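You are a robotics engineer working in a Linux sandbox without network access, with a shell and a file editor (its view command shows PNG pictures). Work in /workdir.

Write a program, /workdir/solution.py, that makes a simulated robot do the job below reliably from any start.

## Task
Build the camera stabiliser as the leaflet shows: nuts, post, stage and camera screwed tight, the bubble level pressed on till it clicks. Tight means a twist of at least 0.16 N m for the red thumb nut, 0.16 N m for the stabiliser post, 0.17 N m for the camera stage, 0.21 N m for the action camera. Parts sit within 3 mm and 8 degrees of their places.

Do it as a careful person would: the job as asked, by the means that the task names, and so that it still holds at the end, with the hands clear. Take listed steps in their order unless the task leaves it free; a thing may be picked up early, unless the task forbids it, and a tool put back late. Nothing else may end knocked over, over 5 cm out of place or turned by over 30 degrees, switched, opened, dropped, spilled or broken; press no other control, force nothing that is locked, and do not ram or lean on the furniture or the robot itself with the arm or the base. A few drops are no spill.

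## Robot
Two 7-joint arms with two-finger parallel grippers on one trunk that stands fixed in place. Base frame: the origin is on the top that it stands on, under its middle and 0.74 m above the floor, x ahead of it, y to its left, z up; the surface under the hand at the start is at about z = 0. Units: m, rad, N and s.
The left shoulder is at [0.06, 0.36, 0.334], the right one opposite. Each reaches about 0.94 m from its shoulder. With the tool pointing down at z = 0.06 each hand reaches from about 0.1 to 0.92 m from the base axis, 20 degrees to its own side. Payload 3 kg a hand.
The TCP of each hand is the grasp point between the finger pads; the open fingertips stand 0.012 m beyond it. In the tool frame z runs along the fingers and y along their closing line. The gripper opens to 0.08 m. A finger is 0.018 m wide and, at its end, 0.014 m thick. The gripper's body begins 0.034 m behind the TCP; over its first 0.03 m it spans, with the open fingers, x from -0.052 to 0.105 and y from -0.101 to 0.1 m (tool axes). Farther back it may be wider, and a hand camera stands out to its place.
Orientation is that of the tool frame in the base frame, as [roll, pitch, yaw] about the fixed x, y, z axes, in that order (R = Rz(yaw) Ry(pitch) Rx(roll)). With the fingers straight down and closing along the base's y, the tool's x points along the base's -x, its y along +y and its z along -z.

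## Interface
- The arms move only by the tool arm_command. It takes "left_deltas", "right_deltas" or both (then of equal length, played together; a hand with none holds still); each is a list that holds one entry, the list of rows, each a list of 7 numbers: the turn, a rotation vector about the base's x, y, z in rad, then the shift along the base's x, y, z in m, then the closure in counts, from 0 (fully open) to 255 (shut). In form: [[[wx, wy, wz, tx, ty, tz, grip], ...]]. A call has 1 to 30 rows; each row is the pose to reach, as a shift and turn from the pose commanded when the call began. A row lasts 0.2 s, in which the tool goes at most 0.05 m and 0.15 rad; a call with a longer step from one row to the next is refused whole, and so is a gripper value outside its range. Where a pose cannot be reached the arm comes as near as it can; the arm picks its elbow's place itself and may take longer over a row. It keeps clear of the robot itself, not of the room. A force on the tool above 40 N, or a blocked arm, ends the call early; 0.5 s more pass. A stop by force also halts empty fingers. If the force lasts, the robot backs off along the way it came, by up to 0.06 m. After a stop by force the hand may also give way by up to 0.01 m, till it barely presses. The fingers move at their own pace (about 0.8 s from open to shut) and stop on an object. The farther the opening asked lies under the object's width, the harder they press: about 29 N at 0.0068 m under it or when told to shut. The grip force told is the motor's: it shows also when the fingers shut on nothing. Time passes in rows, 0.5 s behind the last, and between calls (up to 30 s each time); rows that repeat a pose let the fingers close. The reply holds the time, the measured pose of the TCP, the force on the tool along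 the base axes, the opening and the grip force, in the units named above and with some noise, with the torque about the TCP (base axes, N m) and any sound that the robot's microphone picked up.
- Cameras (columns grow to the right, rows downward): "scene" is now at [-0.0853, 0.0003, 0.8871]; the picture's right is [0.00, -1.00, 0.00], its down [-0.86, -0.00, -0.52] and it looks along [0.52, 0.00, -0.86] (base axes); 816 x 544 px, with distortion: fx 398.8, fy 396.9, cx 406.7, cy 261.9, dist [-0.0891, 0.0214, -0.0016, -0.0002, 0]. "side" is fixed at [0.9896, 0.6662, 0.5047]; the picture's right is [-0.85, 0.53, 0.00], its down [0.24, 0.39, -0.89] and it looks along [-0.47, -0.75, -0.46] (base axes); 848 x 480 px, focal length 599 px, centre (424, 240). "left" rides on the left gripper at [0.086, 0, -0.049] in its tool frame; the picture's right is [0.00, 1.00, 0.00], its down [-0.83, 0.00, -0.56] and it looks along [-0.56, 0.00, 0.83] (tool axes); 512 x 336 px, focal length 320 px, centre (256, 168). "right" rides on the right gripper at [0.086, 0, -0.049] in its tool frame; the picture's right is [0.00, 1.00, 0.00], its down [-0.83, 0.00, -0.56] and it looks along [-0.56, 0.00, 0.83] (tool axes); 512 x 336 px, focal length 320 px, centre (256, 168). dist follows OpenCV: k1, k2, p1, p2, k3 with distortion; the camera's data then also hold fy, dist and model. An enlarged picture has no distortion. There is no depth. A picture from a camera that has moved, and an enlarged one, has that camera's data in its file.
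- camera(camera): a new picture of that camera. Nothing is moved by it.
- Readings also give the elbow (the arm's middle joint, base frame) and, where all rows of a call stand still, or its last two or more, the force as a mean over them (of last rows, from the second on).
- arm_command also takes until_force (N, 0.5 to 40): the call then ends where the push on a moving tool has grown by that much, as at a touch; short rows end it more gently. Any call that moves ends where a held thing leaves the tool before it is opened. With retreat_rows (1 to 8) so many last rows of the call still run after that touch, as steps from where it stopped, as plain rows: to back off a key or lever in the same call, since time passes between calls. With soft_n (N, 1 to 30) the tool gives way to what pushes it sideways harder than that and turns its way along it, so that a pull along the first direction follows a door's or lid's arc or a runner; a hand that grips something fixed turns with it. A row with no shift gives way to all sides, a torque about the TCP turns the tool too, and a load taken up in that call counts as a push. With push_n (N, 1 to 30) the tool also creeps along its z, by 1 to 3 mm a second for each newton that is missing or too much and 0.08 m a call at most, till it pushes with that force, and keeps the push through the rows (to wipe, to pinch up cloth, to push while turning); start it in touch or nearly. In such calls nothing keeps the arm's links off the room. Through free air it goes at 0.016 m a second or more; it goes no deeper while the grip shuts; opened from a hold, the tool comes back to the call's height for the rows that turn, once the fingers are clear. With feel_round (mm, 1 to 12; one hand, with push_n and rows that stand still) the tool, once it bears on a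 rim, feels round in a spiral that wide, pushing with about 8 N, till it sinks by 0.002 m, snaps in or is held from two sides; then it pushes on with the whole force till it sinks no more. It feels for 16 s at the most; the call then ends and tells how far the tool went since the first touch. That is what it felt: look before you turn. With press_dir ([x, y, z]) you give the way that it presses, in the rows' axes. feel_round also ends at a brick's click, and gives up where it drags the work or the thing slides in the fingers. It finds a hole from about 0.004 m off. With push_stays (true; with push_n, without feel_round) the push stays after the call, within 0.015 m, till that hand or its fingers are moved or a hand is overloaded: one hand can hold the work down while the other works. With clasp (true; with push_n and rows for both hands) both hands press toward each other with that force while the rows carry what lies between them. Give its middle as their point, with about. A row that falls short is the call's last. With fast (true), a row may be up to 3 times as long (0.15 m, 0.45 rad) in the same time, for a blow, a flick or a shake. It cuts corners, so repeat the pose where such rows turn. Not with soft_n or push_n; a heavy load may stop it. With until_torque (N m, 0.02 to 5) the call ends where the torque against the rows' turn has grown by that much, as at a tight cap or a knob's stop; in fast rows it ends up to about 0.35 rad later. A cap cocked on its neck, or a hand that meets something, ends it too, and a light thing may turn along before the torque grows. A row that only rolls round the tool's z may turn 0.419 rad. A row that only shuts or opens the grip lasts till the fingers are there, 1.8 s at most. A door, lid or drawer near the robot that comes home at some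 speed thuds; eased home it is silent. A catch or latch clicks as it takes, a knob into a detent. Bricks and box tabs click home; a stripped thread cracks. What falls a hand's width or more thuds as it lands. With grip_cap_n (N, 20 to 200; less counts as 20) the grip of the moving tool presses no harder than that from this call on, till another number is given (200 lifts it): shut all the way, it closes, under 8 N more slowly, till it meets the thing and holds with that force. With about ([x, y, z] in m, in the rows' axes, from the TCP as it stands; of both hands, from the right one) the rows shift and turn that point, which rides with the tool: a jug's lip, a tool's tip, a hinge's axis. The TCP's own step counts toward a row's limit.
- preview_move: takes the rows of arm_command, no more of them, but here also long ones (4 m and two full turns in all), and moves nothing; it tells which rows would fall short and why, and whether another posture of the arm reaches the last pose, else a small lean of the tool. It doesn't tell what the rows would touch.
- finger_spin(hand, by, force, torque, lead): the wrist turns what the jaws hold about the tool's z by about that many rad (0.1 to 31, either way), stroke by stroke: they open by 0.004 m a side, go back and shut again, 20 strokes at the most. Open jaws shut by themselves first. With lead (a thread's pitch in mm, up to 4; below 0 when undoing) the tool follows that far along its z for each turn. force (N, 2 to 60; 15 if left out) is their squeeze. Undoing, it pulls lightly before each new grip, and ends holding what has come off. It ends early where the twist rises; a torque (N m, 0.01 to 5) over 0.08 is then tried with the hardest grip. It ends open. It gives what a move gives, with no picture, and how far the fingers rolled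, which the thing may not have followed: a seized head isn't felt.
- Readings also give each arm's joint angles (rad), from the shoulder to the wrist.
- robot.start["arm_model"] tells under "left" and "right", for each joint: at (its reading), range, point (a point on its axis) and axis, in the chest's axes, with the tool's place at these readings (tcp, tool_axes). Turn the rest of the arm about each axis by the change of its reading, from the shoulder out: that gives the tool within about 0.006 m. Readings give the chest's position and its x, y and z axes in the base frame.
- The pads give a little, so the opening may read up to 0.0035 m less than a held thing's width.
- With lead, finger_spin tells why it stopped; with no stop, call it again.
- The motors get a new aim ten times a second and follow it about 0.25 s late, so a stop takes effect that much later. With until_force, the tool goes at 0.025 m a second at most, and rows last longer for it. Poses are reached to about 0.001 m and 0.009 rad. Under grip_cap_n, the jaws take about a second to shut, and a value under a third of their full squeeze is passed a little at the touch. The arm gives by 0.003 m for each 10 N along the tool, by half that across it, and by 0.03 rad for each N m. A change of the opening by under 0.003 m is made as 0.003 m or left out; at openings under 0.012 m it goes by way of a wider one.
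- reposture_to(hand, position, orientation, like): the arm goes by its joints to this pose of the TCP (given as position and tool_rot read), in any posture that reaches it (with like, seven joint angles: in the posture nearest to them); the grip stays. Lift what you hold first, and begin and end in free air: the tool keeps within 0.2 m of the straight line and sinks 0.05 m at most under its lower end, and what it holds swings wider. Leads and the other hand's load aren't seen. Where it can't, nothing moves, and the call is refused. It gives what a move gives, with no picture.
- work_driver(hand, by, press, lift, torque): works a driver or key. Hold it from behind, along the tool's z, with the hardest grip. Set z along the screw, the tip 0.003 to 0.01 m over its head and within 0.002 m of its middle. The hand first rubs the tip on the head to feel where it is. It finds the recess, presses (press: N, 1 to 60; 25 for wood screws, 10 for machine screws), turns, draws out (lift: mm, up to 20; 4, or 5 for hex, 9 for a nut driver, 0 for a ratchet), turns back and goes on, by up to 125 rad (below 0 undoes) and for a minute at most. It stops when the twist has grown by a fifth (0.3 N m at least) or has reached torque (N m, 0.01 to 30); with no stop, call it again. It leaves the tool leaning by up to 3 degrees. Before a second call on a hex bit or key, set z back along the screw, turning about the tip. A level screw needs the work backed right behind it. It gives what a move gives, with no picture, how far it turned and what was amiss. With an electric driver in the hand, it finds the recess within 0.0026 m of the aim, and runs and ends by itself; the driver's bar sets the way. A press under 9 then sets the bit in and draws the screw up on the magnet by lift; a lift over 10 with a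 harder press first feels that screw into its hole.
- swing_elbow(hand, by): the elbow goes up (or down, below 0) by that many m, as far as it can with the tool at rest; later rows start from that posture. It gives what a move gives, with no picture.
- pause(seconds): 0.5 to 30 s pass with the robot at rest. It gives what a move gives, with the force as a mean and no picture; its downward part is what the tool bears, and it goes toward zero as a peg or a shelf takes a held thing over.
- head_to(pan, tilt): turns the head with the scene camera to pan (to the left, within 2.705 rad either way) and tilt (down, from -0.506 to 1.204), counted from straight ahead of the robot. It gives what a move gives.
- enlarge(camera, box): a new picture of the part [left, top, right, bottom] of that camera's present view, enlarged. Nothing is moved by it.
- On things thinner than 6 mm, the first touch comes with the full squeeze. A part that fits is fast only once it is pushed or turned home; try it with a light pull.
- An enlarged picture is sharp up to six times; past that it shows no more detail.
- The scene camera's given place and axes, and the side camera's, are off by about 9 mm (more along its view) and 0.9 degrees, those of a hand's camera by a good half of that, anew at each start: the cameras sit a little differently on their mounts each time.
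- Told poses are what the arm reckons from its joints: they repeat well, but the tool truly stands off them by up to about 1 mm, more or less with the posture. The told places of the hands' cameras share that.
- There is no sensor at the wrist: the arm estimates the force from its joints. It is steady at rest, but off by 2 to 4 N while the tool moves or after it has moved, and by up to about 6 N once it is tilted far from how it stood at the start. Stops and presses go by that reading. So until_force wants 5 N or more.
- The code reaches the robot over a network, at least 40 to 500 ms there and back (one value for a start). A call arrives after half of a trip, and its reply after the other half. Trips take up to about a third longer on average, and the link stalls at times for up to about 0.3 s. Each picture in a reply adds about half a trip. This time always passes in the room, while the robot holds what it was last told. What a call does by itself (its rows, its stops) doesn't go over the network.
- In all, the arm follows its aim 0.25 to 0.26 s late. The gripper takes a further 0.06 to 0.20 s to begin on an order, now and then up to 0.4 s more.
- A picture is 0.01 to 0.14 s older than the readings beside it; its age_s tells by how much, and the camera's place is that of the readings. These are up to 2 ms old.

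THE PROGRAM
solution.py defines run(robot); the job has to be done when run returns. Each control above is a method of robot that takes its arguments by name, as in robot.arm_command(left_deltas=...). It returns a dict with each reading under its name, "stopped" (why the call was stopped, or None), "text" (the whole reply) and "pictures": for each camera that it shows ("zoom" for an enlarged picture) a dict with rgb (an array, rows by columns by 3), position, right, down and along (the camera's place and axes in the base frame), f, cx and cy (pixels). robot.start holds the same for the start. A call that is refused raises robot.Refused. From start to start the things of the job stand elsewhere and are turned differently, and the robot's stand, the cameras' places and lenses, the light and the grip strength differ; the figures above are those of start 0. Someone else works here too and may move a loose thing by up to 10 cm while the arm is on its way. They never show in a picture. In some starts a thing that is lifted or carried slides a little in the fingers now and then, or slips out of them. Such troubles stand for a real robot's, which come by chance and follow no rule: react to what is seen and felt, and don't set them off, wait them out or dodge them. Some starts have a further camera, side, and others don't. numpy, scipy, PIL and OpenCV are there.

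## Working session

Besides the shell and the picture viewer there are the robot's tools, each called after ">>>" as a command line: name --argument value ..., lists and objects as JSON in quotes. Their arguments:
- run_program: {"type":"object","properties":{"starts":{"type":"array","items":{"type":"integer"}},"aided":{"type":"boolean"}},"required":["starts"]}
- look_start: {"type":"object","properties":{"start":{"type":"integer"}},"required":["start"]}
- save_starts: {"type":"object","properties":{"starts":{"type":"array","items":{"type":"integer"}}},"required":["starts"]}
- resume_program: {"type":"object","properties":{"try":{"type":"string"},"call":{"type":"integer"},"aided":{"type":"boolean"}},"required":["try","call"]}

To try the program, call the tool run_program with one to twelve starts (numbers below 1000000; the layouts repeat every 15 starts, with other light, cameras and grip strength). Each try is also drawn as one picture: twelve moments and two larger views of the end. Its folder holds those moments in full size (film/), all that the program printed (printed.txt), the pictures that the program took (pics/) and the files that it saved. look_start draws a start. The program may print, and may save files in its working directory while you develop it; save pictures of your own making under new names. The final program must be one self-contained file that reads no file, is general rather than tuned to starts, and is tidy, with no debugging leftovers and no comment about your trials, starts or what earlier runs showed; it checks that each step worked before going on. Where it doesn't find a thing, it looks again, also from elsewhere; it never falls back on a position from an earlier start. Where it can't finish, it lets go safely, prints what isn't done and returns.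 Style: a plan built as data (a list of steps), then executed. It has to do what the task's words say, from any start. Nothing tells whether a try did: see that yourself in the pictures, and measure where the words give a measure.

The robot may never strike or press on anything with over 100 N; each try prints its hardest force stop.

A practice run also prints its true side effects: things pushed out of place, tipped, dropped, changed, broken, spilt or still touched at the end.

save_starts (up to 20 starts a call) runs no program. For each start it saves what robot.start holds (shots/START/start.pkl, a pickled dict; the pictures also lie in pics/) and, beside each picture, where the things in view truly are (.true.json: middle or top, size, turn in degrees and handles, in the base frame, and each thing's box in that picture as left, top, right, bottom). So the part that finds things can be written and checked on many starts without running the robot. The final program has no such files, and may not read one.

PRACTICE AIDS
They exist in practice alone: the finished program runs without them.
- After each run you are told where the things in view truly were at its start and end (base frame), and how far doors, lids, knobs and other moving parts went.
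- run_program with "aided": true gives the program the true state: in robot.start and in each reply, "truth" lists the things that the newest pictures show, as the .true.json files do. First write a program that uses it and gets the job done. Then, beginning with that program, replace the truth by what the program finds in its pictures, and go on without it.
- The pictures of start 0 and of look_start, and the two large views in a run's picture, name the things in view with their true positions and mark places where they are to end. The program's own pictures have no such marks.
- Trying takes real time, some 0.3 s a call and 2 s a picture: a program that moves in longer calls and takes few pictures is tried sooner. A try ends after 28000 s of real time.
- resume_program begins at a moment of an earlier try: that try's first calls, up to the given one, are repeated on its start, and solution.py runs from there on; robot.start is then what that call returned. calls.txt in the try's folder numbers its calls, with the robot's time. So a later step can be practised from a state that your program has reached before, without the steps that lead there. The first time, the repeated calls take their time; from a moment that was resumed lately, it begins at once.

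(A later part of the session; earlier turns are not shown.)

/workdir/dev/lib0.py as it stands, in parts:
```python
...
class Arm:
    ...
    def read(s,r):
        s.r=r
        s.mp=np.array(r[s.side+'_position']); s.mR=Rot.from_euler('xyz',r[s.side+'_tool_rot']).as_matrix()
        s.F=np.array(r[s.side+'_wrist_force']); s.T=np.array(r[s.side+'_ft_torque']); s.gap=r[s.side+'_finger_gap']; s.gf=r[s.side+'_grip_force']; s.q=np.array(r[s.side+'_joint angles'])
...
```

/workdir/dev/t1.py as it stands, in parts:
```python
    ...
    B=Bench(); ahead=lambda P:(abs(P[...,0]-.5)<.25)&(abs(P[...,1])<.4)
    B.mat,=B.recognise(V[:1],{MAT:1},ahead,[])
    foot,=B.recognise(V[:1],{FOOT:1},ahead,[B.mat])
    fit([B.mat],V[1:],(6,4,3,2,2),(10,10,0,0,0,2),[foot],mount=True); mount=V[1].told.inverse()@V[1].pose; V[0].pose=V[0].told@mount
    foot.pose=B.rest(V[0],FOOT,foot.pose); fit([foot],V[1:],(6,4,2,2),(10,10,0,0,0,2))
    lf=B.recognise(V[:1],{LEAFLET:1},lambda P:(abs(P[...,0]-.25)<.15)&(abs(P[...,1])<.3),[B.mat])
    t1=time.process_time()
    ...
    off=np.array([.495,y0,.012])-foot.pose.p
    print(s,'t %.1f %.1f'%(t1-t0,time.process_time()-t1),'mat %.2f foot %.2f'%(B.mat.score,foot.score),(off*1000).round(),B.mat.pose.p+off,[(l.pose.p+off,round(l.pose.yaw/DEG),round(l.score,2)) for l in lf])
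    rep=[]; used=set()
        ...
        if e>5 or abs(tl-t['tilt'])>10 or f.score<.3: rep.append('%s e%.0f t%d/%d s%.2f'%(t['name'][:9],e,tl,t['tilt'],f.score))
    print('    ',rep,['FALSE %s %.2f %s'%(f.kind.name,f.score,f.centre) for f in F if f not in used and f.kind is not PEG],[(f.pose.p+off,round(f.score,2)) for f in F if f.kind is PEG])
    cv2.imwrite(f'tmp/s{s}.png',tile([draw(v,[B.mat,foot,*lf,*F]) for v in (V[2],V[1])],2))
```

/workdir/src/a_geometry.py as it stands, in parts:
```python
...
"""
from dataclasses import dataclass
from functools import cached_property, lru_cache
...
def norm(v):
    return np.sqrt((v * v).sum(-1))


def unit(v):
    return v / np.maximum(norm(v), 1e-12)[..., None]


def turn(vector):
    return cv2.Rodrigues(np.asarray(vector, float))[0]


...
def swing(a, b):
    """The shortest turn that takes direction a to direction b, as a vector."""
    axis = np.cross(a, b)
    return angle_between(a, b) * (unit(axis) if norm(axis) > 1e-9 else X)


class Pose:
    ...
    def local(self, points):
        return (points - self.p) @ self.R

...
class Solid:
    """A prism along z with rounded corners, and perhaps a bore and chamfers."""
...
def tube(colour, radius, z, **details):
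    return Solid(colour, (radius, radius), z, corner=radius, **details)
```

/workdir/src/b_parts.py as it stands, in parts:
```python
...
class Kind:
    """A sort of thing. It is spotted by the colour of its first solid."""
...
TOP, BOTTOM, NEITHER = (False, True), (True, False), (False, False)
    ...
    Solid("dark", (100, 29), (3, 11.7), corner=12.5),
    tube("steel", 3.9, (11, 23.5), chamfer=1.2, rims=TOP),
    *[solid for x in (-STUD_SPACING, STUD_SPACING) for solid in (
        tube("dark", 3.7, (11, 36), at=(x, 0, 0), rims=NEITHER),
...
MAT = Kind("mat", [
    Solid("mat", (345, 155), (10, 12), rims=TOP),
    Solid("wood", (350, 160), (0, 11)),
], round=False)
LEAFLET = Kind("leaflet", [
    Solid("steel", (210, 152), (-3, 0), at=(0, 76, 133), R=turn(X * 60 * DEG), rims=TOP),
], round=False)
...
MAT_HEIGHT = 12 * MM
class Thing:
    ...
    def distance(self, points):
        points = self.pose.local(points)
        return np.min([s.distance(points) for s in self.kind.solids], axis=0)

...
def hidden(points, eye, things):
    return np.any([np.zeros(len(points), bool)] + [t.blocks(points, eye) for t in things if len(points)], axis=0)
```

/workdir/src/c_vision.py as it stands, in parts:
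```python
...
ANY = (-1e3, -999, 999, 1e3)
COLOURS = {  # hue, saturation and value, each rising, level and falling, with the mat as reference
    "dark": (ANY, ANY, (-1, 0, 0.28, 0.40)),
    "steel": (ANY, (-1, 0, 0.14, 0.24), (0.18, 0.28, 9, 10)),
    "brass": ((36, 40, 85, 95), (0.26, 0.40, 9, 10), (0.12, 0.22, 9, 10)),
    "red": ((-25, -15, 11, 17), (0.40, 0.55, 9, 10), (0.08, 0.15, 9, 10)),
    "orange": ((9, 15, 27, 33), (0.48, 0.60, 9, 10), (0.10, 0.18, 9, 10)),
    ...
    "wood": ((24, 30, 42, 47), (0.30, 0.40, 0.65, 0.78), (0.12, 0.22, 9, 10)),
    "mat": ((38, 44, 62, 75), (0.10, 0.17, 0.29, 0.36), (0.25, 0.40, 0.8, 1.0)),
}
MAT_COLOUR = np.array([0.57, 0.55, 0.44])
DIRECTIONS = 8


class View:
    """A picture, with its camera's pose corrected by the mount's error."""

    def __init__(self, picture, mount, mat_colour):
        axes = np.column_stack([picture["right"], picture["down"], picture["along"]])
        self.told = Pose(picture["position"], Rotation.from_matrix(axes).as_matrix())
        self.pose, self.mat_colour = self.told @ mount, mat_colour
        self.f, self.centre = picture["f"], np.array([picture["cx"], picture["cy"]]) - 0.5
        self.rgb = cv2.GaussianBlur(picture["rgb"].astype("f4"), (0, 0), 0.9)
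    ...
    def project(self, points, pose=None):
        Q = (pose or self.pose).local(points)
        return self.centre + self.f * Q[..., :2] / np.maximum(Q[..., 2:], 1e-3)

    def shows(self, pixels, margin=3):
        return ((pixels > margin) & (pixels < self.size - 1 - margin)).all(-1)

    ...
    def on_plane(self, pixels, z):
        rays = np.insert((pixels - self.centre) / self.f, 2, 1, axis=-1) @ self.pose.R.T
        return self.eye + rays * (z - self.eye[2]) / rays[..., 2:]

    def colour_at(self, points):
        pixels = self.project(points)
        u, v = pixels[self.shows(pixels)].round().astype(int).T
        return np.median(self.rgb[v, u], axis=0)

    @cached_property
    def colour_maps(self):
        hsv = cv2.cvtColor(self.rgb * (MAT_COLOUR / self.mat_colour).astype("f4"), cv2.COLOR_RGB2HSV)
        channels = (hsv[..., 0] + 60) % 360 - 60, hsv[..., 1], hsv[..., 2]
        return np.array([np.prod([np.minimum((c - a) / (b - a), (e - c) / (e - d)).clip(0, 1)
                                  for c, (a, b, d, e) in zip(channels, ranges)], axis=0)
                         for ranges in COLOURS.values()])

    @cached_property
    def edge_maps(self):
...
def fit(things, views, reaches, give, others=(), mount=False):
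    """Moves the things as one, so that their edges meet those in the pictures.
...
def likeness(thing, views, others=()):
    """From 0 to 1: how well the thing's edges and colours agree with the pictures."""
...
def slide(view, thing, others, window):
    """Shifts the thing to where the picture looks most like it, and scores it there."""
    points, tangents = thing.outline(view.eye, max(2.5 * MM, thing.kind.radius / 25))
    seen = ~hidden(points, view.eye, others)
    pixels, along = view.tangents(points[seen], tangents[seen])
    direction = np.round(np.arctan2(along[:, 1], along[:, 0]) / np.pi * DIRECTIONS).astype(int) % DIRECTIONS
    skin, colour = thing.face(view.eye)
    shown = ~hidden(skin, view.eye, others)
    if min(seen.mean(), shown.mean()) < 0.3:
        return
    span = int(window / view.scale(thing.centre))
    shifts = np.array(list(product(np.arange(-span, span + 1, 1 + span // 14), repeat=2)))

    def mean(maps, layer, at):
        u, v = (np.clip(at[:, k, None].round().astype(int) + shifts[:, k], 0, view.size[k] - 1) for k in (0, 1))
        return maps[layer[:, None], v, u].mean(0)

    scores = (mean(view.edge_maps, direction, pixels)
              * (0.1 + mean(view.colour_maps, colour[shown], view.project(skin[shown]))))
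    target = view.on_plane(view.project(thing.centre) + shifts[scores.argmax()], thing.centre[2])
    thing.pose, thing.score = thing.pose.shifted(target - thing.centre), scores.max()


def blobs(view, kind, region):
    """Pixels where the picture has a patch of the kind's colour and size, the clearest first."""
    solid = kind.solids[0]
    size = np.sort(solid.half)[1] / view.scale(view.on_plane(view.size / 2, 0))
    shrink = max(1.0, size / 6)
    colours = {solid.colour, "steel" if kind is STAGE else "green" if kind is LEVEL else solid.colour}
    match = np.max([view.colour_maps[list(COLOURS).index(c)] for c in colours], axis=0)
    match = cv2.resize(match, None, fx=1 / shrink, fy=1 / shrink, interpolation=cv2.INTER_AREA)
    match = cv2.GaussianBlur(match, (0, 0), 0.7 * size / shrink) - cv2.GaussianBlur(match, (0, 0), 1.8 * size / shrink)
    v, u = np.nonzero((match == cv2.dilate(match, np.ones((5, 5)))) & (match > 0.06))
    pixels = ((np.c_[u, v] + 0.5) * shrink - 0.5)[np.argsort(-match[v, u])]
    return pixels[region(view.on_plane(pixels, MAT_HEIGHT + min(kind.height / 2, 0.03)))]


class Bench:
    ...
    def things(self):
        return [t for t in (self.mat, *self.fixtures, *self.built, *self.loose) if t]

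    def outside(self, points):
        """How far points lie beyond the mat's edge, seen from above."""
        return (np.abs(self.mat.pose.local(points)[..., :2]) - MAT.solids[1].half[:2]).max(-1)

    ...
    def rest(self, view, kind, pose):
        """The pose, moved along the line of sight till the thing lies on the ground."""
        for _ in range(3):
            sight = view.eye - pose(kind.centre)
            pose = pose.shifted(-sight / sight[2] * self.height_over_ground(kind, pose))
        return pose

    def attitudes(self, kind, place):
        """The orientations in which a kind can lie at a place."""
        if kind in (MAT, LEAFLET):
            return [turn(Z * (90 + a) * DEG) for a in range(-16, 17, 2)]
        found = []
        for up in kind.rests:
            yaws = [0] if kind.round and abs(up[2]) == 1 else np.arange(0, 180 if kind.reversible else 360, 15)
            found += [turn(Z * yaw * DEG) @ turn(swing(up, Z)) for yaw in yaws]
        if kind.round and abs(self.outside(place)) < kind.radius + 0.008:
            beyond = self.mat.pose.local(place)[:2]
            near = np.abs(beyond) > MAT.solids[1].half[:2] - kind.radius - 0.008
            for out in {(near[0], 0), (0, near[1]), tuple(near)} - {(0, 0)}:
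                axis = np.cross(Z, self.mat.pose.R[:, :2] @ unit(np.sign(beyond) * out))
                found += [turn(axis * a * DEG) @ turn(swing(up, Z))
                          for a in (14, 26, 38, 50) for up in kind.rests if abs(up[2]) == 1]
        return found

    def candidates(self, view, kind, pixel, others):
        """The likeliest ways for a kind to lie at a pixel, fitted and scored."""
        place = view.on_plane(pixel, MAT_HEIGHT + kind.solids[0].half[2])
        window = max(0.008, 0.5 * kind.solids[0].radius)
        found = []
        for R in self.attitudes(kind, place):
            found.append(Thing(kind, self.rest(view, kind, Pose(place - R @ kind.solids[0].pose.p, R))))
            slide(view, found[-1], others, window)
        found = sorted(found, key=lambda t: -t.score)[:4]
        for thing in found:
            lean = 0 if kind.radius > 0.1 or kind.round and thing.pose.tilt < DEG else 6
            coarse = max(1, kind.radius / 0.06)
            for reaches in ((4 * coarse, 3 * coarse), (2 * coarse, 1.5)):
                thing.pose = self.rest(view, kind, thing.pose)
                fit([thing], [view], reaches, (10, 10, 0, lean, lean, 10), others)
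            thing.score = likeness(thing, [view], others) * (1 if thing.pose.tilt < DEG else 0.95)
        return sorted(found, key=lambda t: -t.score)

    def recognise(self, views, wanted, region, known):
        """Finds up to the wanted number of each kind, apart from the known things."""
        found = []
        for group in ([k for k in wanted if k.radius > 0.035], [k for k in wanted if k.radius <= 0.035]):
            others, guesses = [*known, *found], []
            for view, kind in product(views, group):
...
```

View /workdir/tmp/s15.png

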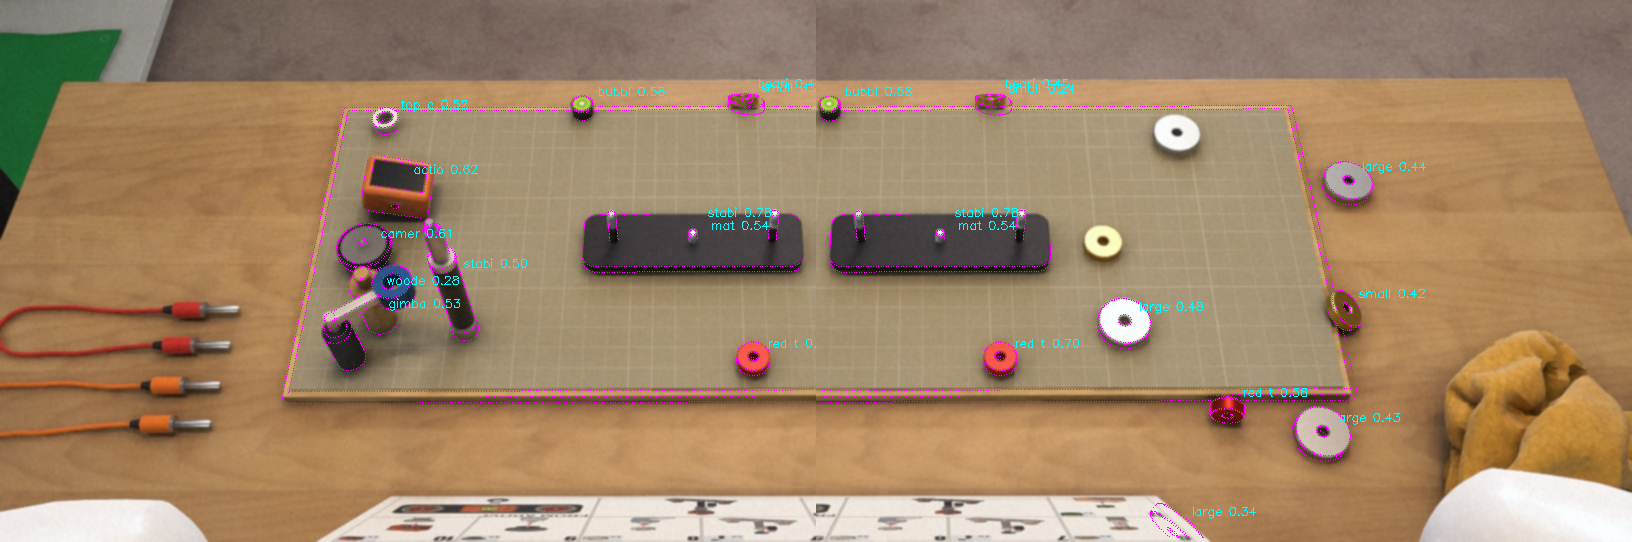

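```bash
cd /workdir; python - <<'E'
s=open('src/b_parts.py').read()
s=s.replace('''    tube("steel", 3.9, (11, 23.5), chamfer=1.2, rims=TOP),
''','''    Solid("dark", (85, 20), (0, 4), corner=6, rims=NEITHER),
    tube("steel", 3.9, (11, 23.5), chamfer=1.2, rims=TOP),
''').replace('Solid("steel", (210, 152)','Solid("paper", (210, 152)')
open('src/b_parts.py','w').write(s)
s=open('src/c_vision.py').read()
s=s.replace('''    "mat": ((38''','''    "paper": (ANY, (-1, 0, 0.16, 0.24), (0.50, 0.65, 9, 10)),
    "mat": ((38''')
s=s.replace('''    @cached_property
    def colour_maps''','''    def middle_of(self, colour, points):
        """The pixel in the middle of those points that have a colour."""
        pixels = self.project(points)
        pixels = pixels[self.shows(pixels)]
        u, v = pixels.round().astype(int).T
        return np.average(pixels, axis=0, weights=self.colour_maps[list(COLOURS).index(colour), v, u] + 1e-3)

    @cached_property
    def colour_maps''')
s=s.replace("np.arange(-span, span + 1, 1 + span // 14)","np.arange(-span, span + 1, 1 if span < 12 else 2)")
i=s.index('    def attitudes(self')
s=s[:i]+'''    def attitudes(self, kind, place):
        """The orientations in which a kind can lie at a place; upright comes first."""
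        if kind in (MAT, LEAFLET):
            return [turn(Z * (90 + a) * DEG) for a in range(-15, 16, 3)]
        found, step = [], 22.5 if kind.round and kind.radius < 0.05 else 15
        for up in kind.rests:
            yaws = [0] if kind.round and abs(up[2]) == 1 else np.arange(0, 180 if kind.reversible else 360, step)
            found += [turn(Z * yaw * DEG) @ turn(swing(up, Z)) for yaw in yaws]
        if kind.round and abs(self.outside(place)) < kind.radius + 0.008:
            beyond = self.mat.pose.local(place)[:2]
            near = np.abs(beyond) > MAT.solids[1].half[:2] - kind.radius - 0.008
            for out in {(near[0], 0), (0, near[1]), tuple(near)} - {(0, 0)}:
                axis = np.cross(Z, self.mat.pose.R[:, :2] @ unit(np.sign(beyond) * out))
                found += [turn(axis * a * DEG) @ turn(swing(up, Z))
                          for a in (14, 26, 38, 50) for up in kind.rests if abs(up[2]) == 1]
        return found

    def candidates(self, view, kind, pixel, others, only_upright=False):
        """The likeliest ways for a kind to lie at a pixel, fitted and scored."""
        anchor = kind.solids[0]
        place = view.on_plane(pixel, MAT_HEIGHT + anchor.pose.p[2])
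        window = np.clip(0.5 * anchor.radius, 0.008, 0.07)
        found = []
        for R in self.attitudes(kind, place)[:1 if only_upright else None]:
            found.append(Thing(kind, self.rest(view, kind, Pose(place - R @ anchor.pose.p, R))))
            slide(view, found[-1], others, window)
        found = sorted(found, key=lambda t: -t.score)[:4]
        for thing in found:
            standing = thing.pose.tilt < DEG
            lean = 0 if standing and (kind.round or kind.radius > 0.1) else 6
            coarse = max(1, kind.radius / 0.06)
            if coarse > 1:
                slide(view, thing, others, window / 2)
            for reaches in ((4 * coarse, 3 * coarse), (2 * coarse, 1.5)):
                thing.pose = self.rest(view, kind, thing.pose)
                fit([thing], [view], reaches, (10, 10, 0, lean, lean, 10), others)
            thing.score = likeness(thing, [view], others) * (1 if standing else 0.92)
        return sorted(found, key=lambda t: -t.score)

    def recognise(self, views, wanted, region, known):
        """Finds up to the wanted number of each kind, apart from the known things."""
        found = []
        for big, only_upright, needed in ((True, False, PLAUSIBLE), (False, True, CLEAR), (False, False, PLAUSIBLE)):
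            others, guesses = [*known, *found], []
            lacking = {k: n - sum(t.kind is k for t in found) for k, n in wanted.items() if (k.radius > 0.035) == big}
            for view, kind in product(views, lacking):
                pixels = blobs(view, kind, region)
                pixels = pixels[~hidden(view.on_plane(pixels, 0.015), view.eye, others)]
                for pixel in pixels[:lacking[kind] + (12 if only_upright else 4)] if lacking[kind] else ():
                    if big and any(t.kind is kind and t.score > CLEAR for t, _ in guesses):
                        break
                    guesses.append((self.candidates(view, kind, pixel, others, only_upright)[0], view))
            accepted = []
            for guess, view in sorted(guesses, key=lambda g: -g[0].score):
                points = guess.pose(guess.kind.hull)
                taken = hidden(points + 0.2 * (points - view.eye), view.eye, accepted).mean() > 0.6
                clash = any((t.distance(points) < -2 * MM).mean() > 0.04 or norm(t.centre - guess.centre) < 0.01
                            for t in (*others, *accepted) if t.kind is not MAT)
                if guess.score > needed and lacking[guess.kind] and region(guess.centre) and not (taken or clash):
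                    accepted.append(guess)
                    lacking[guess.kind] -= 1
            found += accepted
        return found


'''
s=s.replace("DIRECTIONS = 8\n","DIRECTIONS = 8\nPLAUSIBLE, CLEAR = 0.18, 0.38  # scores of likeness\n")
s=s.replace("def colour_at(self","def colour_at(self").replace('''class View:''','''def grid(xs, ys, z):
    return np.array(list(product(np.arange(*xs), np.arange(*ys), [z])))


class View:''')
open('src/c_vision.py','w').write(s)
s=open('dev/t1.py').read()
s=s.replace("B.mat,=B.recognise(V[:1],{MAT:1},ahead,[])","B.mat=B.candidates(V[0],MAT,V[0].middle_of('mat',grid((.3,.7,.01),(-.55,.55,.01),0)),[])[0]")
s=s.replace("lf=B.recognise(V[:1],{LEAFLET:1},lambda P:(abs(P[...,0]-.25)<.15)&(abs(P[...,1])<.3),[B.mat])","lf=B.candidates(V[0],LEAFLET,V[0].middle_of('paper',grid((.1,.3,.005),(-.27,.27,.005),.14)),[])[:1]")
s=s.replace("round(l.score,2)","round(float(l.score),2)").replace("round(f.score,2)","round(float(f.score),2)").replace("e>5","e>7")
open('dev/t1.py','w').write(s)
E
(python dev/t1.py 15 16 17 18 19 20 > tmp/o1.txt 2>&1 & python dev/t1.py 21 22 23 24 25 26 > tmp/o2.txt 2>&1; wait); cat tmp/o1.txt tmp/o2.txt
```

```text
15 t 0.8 10.6 mat 0.54 foot 0.76 [ 4.  0. -0.] [ 0.504 -0.002  0.   ] [(array([0.258, 0.036, 0.   ]), 90, 0.59)]
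     ['MISS small counterweight [0.495, -0.149, 0.017] t0'] ['FALSE small counterweight 0.27 [ 0.647 -0.046  0.028]'] [(array([0.418, 0.273, 0.012]), 0.28)]
16 t 0.8 10.6 mat 0.46 foot 0.78 [12. -1. -0.] [ 0.508 -0.101  0.   ] [(array([0.257, 0.008, 0.   ]), 91, 0.35)]
     ['large cou e7 t17/16 s0.28', 'large cou e8 t0/0 s0.41', 'red thumb e7 t50/50 s0.55'] [] [(array([0.42 , 0.174, 0.012]), 0.58)]
17 t 0.7 8.0 mat 0.50 foot 0.73 [-3.  7. -0.] [ 0.503 -0.003  0.   ] [(array([0.267, 0.005, 0.   ]), 90, 0.38)]
     ['large cou e4 t29/26 s0.30'] [] [(array([0.42 , 0.278, 0.012]), 0.62)]
18 t 0.7 6.7 mat 0.61 foot 0.78 [-9. -4. -0.] [ 0.504 -0.002  0.   ] [(array([0.266, 0.005, 0.   ]), 91, 0.4)]
     [] [] [(array([0.416, 0.273, 0.012]), 0.56)]
19 t 0.7 9.4 mat 0.55 foot 0.80 [ -9. -11.  -0.] [ 0.504 -0.002  0.   ] [(array([ 0.267, -0.005,  0.   ]), 90, 0.43)]
     ['MISS small counterweight [0.575, -0.354, 0.014] t37', 'large cou e5 t41/25 s0.51', 'red thumb e6 t0/26 s0.41', 'MISS red thumb nut [0.645, -0.364, 0.007] t0'] ['FALSE red thumb nut 0.61 [ 0.646 -0.347  0.019]', 'FALSE small counterweight 0.23 [0.651 0.034 0.027]'] [(array([0.417, 0.273, 0.012]), 0.46)]
20 t 0.7 10.2 mat 0.44 foot 0.70 [ -9. -15.  -0.] [0.505 0.    0.   ] [(array([0.265, 0.001, 0.   ]), 92, 0.35)]
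     ['gimbal ha e8 t88/90 s0.42', 'red thumb e8 t0/0 s0.70', 'red thumb e11 t0/0 s0.60', 'stabilise e9 t0/0 s0.38', 'action ca e14 t99/90 s0.28', 'bubble le e8 t87/89 s0.56'] [] [(array([0.412, 0.269, 0.012]), 0.44)]
21 t 0.8 5.7 mat 0.45 foot 0.70 [-13.   8.  -0.] [ 0.504 -0.1    0.   ] [(array([0.279, 0.029, 0.   ]), 85, 0.39)]
     [] [] [(array([0.42 , 0.176, 0.012]), 0.59)]
22 t 0.7 8.3 mat 0.57 foot 0.83 [-17. -12.  -0.] [0.504 0.1   0.   ] [(array([0.262, 0.029, 0.   ]), 90, 0.48)]
     ['small cou e7 t0/22 s0.44'] [] [(array([0.419, 0.375, 0.012]), 0.59)]
23 t 0.7 8.8 mat 0.36 foot 0.56 [16. -5. -0.] [ 0.5   -0.102  0.   ] [(array([0.332, 0.02 , 0.012]), 84, 0.27)]
     ['MISS stabiliser post [0.41, 0.1, 0.095] t0'] [] [(array([0.422, 0.174, 0.012]), 0.58)]
24 t 0.7 10.6 mat 0.29 foot 0.48 [42. -7. -0.] [0.512 0.111 0.   ] [(array([0.312, 0.01 , 0.   ]), 89, 0.2)]
     ['large cou e6 t0/0 s0.22', 'large cou e4 t0/0 s0.24', 'small cou e7 t0/0 s0.34', 'large cou e12 t12/0 s0.38', 'small cou e13 t32/27 s0.34', 'bearing r e14 t0/0 s0.50', 'MISS gimbal handle [0.512, 0.443, 0.02] t90', 'MISS top collar [0.557, 0.084, 0.018] t0', 'red thumb e10 t0/0 s0.41', 'MISS stabiliser post [0.41, 0.3, 0.095] t0', 'camera st e11 t0/0 s0.42', 'action ca e10 t92/88 s0.45', 'MISS bubble level [0.66, 0.413, 0.019] t0'] ['FALSE gimbal handle 0.25 [0.461 0.429 0.029]', 'FALSE stabiliser post 0.22 [0.404 0.315 0.024]', 'FALSE bubble level 0.53 [0.612 0.402 0.019]'] [(array([0.428, 0.362, 0.012]), 0.39)]
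25 t 0.7 8.5 mat 0.52 foot 0.81 [ 1. -3. -0.] [ 0.504 -0.     0.   ] [(array([ 0.277, -0.063,  0.   ]), 84, 0.37)]
     ['MISS small counterweight [0.65, -0.049, 0.017] t0', 'MISS bearing ring [0.459, 0.349, 0.016] t0'] ['FALSE bearing ring 0.35 [0.668 0.201 0.014]', 'FALSE small counterweight 0.27 [0.692 0.305 0.015]'] [(array([0.422, 0.276, 0.012]), 0.52)]
26 t 0.7 6.7 mat 0.60 foot 0.81 [ 5. -4. -0.] [0.504 0.    0.   ] [(array([ 0.278, -0.051,  0.   ]), 85, 0.53)]
     [] [] [(array([0.415, 0.274, 0.012]), 0.52)]
```

```bash
cd /workdir; python - <<'E'
s=open('src/c_vision.py').read()
s=s.replace('''    "red": (''','''    "glint": ((50, 60, 100, 125), (0.12, 0.19, 9, 10), (0.70, 0.85, 9, 10)),
    "red": (''')
s=s.replace('''        return np.array([np.prod([np.minimum((c - a) / (b - a), (e - c) / (e - d)).clip(0, 1)
                                  for c, (a, b, d, e) in zip(channels, ranges)], axis=0)
                         for ranges in COLOURS.values()])
''','''        maps = {name: np.prod([np.minimum((c - a) / (b - a), (e - c) / (e - d)).clip(0, 1)
                               for c, (a, b, d, e) in zip(channels, ranges)], axis=0)
                for name, ranges in COLOURS.items()}
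        maps["brass"] = np.maximum(maps["brass"], maps["glint"])
        return np.array(list(maps.values()))

    def colour_map(self, colour):
        return self.colour_maps[list(COLOURS).index(colour)]

    def only(self, colour):
        """This view with nothing in it but the patches of one colour."""
        view = copy(self)
        view.tones = cv2.merge([cv2.GaussianBlur(self.colour_map(colour), (0, 0), 1.5) * 60] * 3)
        return view
''')
s=s.replace("self.colour_maps[list(COLOURS).index(colour), v, u] + 1e-3","self.colour_map(colour)[v, u] + 1e-3")
i=s.index("    match = np.max([view.colour_maps"); j=s.index("    pixels = ((np.c_[u, v]")
s=s[:i]+'''
    def blurred(image, by):
        image = cv2.resize(image, None, fx=1 / shrink, fy=1 / shrink, interpolation=cv2.INTER_AREA)
        return cv2.GaussianBlur(image, (0, 0), by * size / shrink)

    match = np.max([view.colour_map(c) for c in colours], axis=0)
    enclosed = np.sort([blurred(edges, 1.0) for edges in view.edge_maps], axis=0)[:5].mean(0)
    match = (blurred(match, 0.7) - blurred(match, 1.8)) * enclosed / (enclosed + 0.02)
    v, u = np.nonzero((match == cv2.dilate(match, np.ones((5, 5)))) & (match > 0.02))
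'''+s[j:]
open('src/c_vision.py','w').write(s)
s=open('src/a_geometry.py').read()
s=s.replace("from dataclasses","from copy import copy\nfrom dataclasses")
open('src/a_geometry.py','w').write(s)
s=open('dev/t1.py').read()
i=s.index("    fit([B.mat]"); j=s.index("    lf=")
s=s[:i]+'''    sheet=Thing(Kind("sheet",MAT.solids[:1]),B.mat.pose)
    mount=fit([sheet],[v.only('mat') for v in V[1:]],(40,25,15,8,4,3),(30,30,0,0,0,5),mount=True)
    for v in V: v.pose=v.told@mount
    B.mat.pose=sheet.pose
    foot,=B.recognise(V[:1],{FOOT:1},ahead,[B.mat]); fit([foot],V[1:],(3,2,2),(10,10,0,0,0,2)); foot.score=likeness(foot,V[1:])
'''+s[j:]
s=s.replace("    foot,=B.recognise(V[:1],{FOOT:1},ahead,[B.mat])\n","")
open('dev/t1.py','w').write(s)
E
(python dev/t1.py 15 16 17 18 19 20 > tmp/o1.txt 2>&1 & python dev/t1.py 21 22 23 24 25 26 > tmp/o2.txt 2>&1; wait); cat tmp/o1.txt tmp/o2.txt | sed 's/array//g'
```

```text
15 t 1.1 11.5 mat 0.54 foot 0.68 [ 2. -3. -0.] [0.505 0.    0.   ] [(([0.26 , 0.037, 0.   ]), 90, 0.56)]
     [] [] [(([0.419, 0.276, 0.012]), 0.31)]
16 t 0.9 11.0 mat 0.46 foot 0.70 [-2. -2. -0.] [ 0.505 -0.1    0.   ] [(([0.253, 0.011, 0.   ]), 91, 0.54)]
     ['large cou e3 t17/16 s0.28'] [] [(([0.416, 0.175, 0.012]), 0.57)]
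17 t 0.8 10.8 mat 0.50 foot 0.67 [-3. -2. -0.] [0.505 0.    0.   ] [(([ 0.268, -0.001,  0.   ]), 90, 0.56)]
     [] [] [(([0.419, 0.276, 0.012]), 0.54)]
18 t 0.8 9.1 mat 0.61 foot 0.67 [-12.  -7.  -0.] [0.505 0.    0.   ] [(([ 0.267, -0.002,  0.   ]), 90, 0.47)]
     [] [] [(([0.416, 0.275, 0.012]), 0.61)]
19 t 0.8 11.6 mat 0.55 foot 0.69 [-11.  -8.  -0.] [0.505 0.001 0.   ] [(([0.268, 0.001, 0.   ]), 90, 0.63)]
     ['MISS small counterweight [0.575, -0.354, 0.014] t37', 'large cou e4 t0/25 s0.41', 'red thumb e4 t0/26 s0.43', 'red thumb e10 t0/0 s0.65'] ['FALSE small counterweight 0.25 [0.654 0.035 0.027]'] [(([0.419, 0.276, 0.012]), 0.5)]
20 t 0.9 12.8 mat 0.44 foot 0.67 [ -9. -12.  -0.] [0.505 0.001 0.   ] [(([0.267, 0.003, 0.   ]), 92, 0.43)]
     ['action ca e10 t78/90 s0.34', 'bubble le e8 t88/89 s0.58'] [] [(([0.413, 0.274, 0.012]), 0.52)]
21 t 1.1 6.9 mat 0.45 foot 0.62 [-9.  1. -0.] [ 0.505 -0.1    0.   ] [(([0.283, 0.042, 0.   ]), 87, 0.41)]
     ['action ca e8 t91/90 s0.42'] [] [(([0.419, 0.176, 0.012]), 0.59)]
22 t 0.8 10.9 mat 0.57 foot 0.72 [-16. -14.  -0.] [0.506 0.101 0.   ] [(([0.261, 0.033, 0.   ]), 90, 0.48)]
     ['small cou e7 t0/22 s0.44', 'MISS stabiliser post [0.41, 0.3, 0.095] t0'] ['FALSE stabiliser post 0.20 [0.442 0.324 0.095]'] [(([0.421, 0.376, 0.012]), 0.62)]
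23 t 0.8 10.4 mat 0.36 foot 0.66 [-6. -3. -0.] [ 0.505 -0.1    0.   ] [(([0.305, 0.002, 0.   ]), 87, 0.42)]
     [] [] [(([0.42 , 0.176, 0.012]), 0.56)]
24 t 0.8 10.0 mat 0.29 foot 0.72 [-9. -5. -0.] [0.506 0.101 0.   ] [(([ 0.27 , -0.018,  0.   ]), 91, 0.64)]
     ['gimbal ha e8 t89/90 s0.34'] [] [(([0.419, 0.376, 0.012]), 0.57)]
25 t 0.7 11.3 mat 0.52 foot 0.73 [-4. -4. -0.] [ 0.505 -0.001  0.   ] [(([ 0.275, -0.06 ,  0.   ]), 85, 0.37)]
     ['bearing r e11 t76/0 s0.53', 'action ca e8 t90/90 s0.61'] [] [(([0.421, 0.276, 0.012]), 0.5)]
26 t 0.8 9.4 mat 0.60 foot 0.68 [ 6. -7. -0.] [0.506 0.001 0.   ] [(([ 0.277, -0.05 ,  0.   ]), 85, 0.52)]
     [] [] [(([0.417, 0.275, 0.012]), 0.49)]
```

```bash
cd /workdir; python - <<'E'
s=open('src/c_vision.py').read()
s=s.replace("window = np.clip(0.5 * anchor.radius, 0.008, 0.07)","window = np.clip(anchor.half.max() - 0.4 * np.median(anchor.half), 0.009, 0.07)")
s=s.replace("            if coarse > 1:\n","            if window > 0.03:\n")
open('src/c_vision.py','w').write(s)
E
(python dev/t1.py 15 16 17 18 19 20 > tmp/o1.txt 2>&1 & python dev/t1.py 21 22 23 24 25 26 > tmp/o2.txt 2>&1; wait); cat tmp/o1.txt tmp/o2.txt | sed 's/array//g' | grep -v "^[0-9]" | cut -c1-230; python - <<'E'
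import cv2,numpy as np
a=cv2.imread('tmp/s19.png'); b=cv2.imread('tmp/s25.png'); c=cv2.imread('tmp/s20.png')
cv2.imwrite('tmp/m.png',cv2.resize(np.hstack([a[70:470,1150:1400],b[70:470,280:560],c[70:470,250:600]]),None,fx=1.6,fy=1.6,interpolation=cv2.INTER_CUBIC))
E
```

```text
     [] [] [(([0.419, 0.276, 0.012]), 0.31)]
     ['large cou e3 t17/16 s0.28'] [] [(([0.416, 0.175, 0.012]), 0.57)]
     [] [] [(([0.419, 0.276, 0.012]), 0.55)]
     [] [] [(([0.416, 0.275, 0.012]), 0.61)]
     ['MISS small counterweight [0.575, -0.354, 0.014] t37', 'large cou e4 t0/25 s0.41', 'red thumb e4 t0/26 s0.43', 'red thumb e10 t0/0 s0.65'] ['FALSE small counterweight 0.25 [0.654 0.035 0.027]'] [(([0.419, 0.276, 0.012]), 0.5
     ['bubble le e8 t88/89 s0.58'] [] [(([0.413, 0.274, 0.012]), 0.52)]
     ['action ca e8 t91/90 s0.42'] [] [(([0.419, 0.176, 0.012]), 0.59)]
     ['small cou e7 t0/22 s0.44'] [] [(([0.421, 0.376, 0.012]), 0.62)]
     [] [] [(([0.42 , 0.176, 0.012]), 0.56)]
     ['gimbal ha e8 t89/90 s0.34'] [] [(([0.419, 0.376, 0.012]), 0.57)]
     ['bearing r e11 t76/0 s0.53', 'action ca e8 t90/90 s0.61'] [] [(([0.421, 0.276, 0.012]), 0.5)]
     [] [] [(([0.417, 0.275, 0.012]), 0.49)]
```

View /workdir/tmp/m.png

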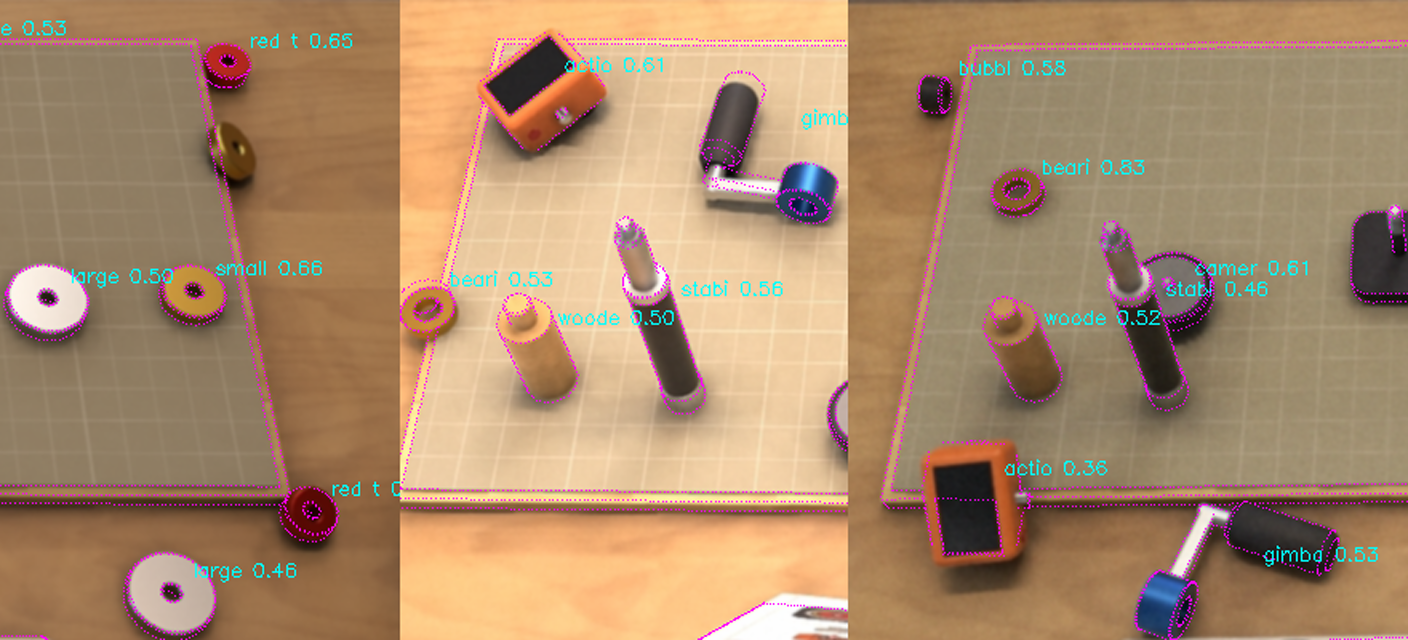

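```bash
cd /workdir; cat > tmp/x.py <<'E'
import sys; sys.argv=['x','19']
exec(open('dev/t1.py').read())
v=V[1]; P=np.array([.575,-.354,.014])-off; u=v.project(P); print(u)
px=blobs(v,SMALL,B.in_area); print(px[:14].round(), len(px))
print([(round(t.score,2),round(t.pose.tilt/DEG)) for t in B.candidates(v,SMALL,u,[B.mat])])
i,j=u.round().astype(int); hsv=cv2.cvtColor(v.rgb*(MAT_COLOUR/v.mat_colour).astype('f4'),cv2.COLOR_RGB2HSV)
print(hsv[j-12:j+13:6,i-9:i+16:6].transpose(2,0,1).round(2))
E
python tmp/x.py | tail -36
```

```text
19 t 1.1 12.7 mat 0.55 foot 0.69 [-11.  -8.  -0.] [0.505 0.001 0.   ] [(array([0.268, 0.001, 0.   ]), 90, 0.63)]
     ['MISS small counterweight [0.575, -0.354, 0.014] t37', 'large cou e4 t0/25 s0.41', 'red thumb e4 t0/26 s0.43', 'red thumb e10 t0/0 s0.65'] ['FALSE small counterweight 0.25 [0.654 0.035 0.027]'] [(array([0.419, 0.276, 0.012]), 0.5)]
[476.4   163.269]
[[456. 254.]
 [658. 358.]
 [ 96.  93.]
 [629. 424.]
 [257.  86.]
 [333.  83.]
 [472. 162.]
 [459.  86.]
 [500. 374.]
 [178. 421.]
 [ 80. 427.]
 [  1.  83.]
 [389. 377.]
 [ 20. 374.]] 24
[(np.float64(0.41), 38), (np.float64(0.41), 38), (np.float64(0.24), 87), (np.float64(0.24), 32)]
[[[43.56 38.4  36.33 35.73 36.37]
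  [44.44 43.18 36.11 36.26 34.8 ]
  [52.41 49.86 36.85 54.57 34.56]
  [48.61 43.12 37.61 35.9  35.46]
  [51.57 40.25 38.06 36.73 35.19]]

 [[ 0.71  0.8   0.77  0.47  0.45]
  [ 0.75  0.75  0.77  0.77  0.45]
  [ 0.51  0.53  0.73  0.44  0.64]
  [ 0.48  0.71  0.77  0.79  0.79]
  [ 0.23  0.73  0.84  0.81  0.76]]

 [[ 0.4   0.37  0.38  0.57  0.62]
  [ 0.36  0.44  0.34  0.39  0.58]
  [ 0.57  0.73  0.35  0.77  0.44]
  [ 0.33  0.44  0.37  0.39  0.38]
  [ 0.3   0.36  0.39  0.36  0.39]]]
```

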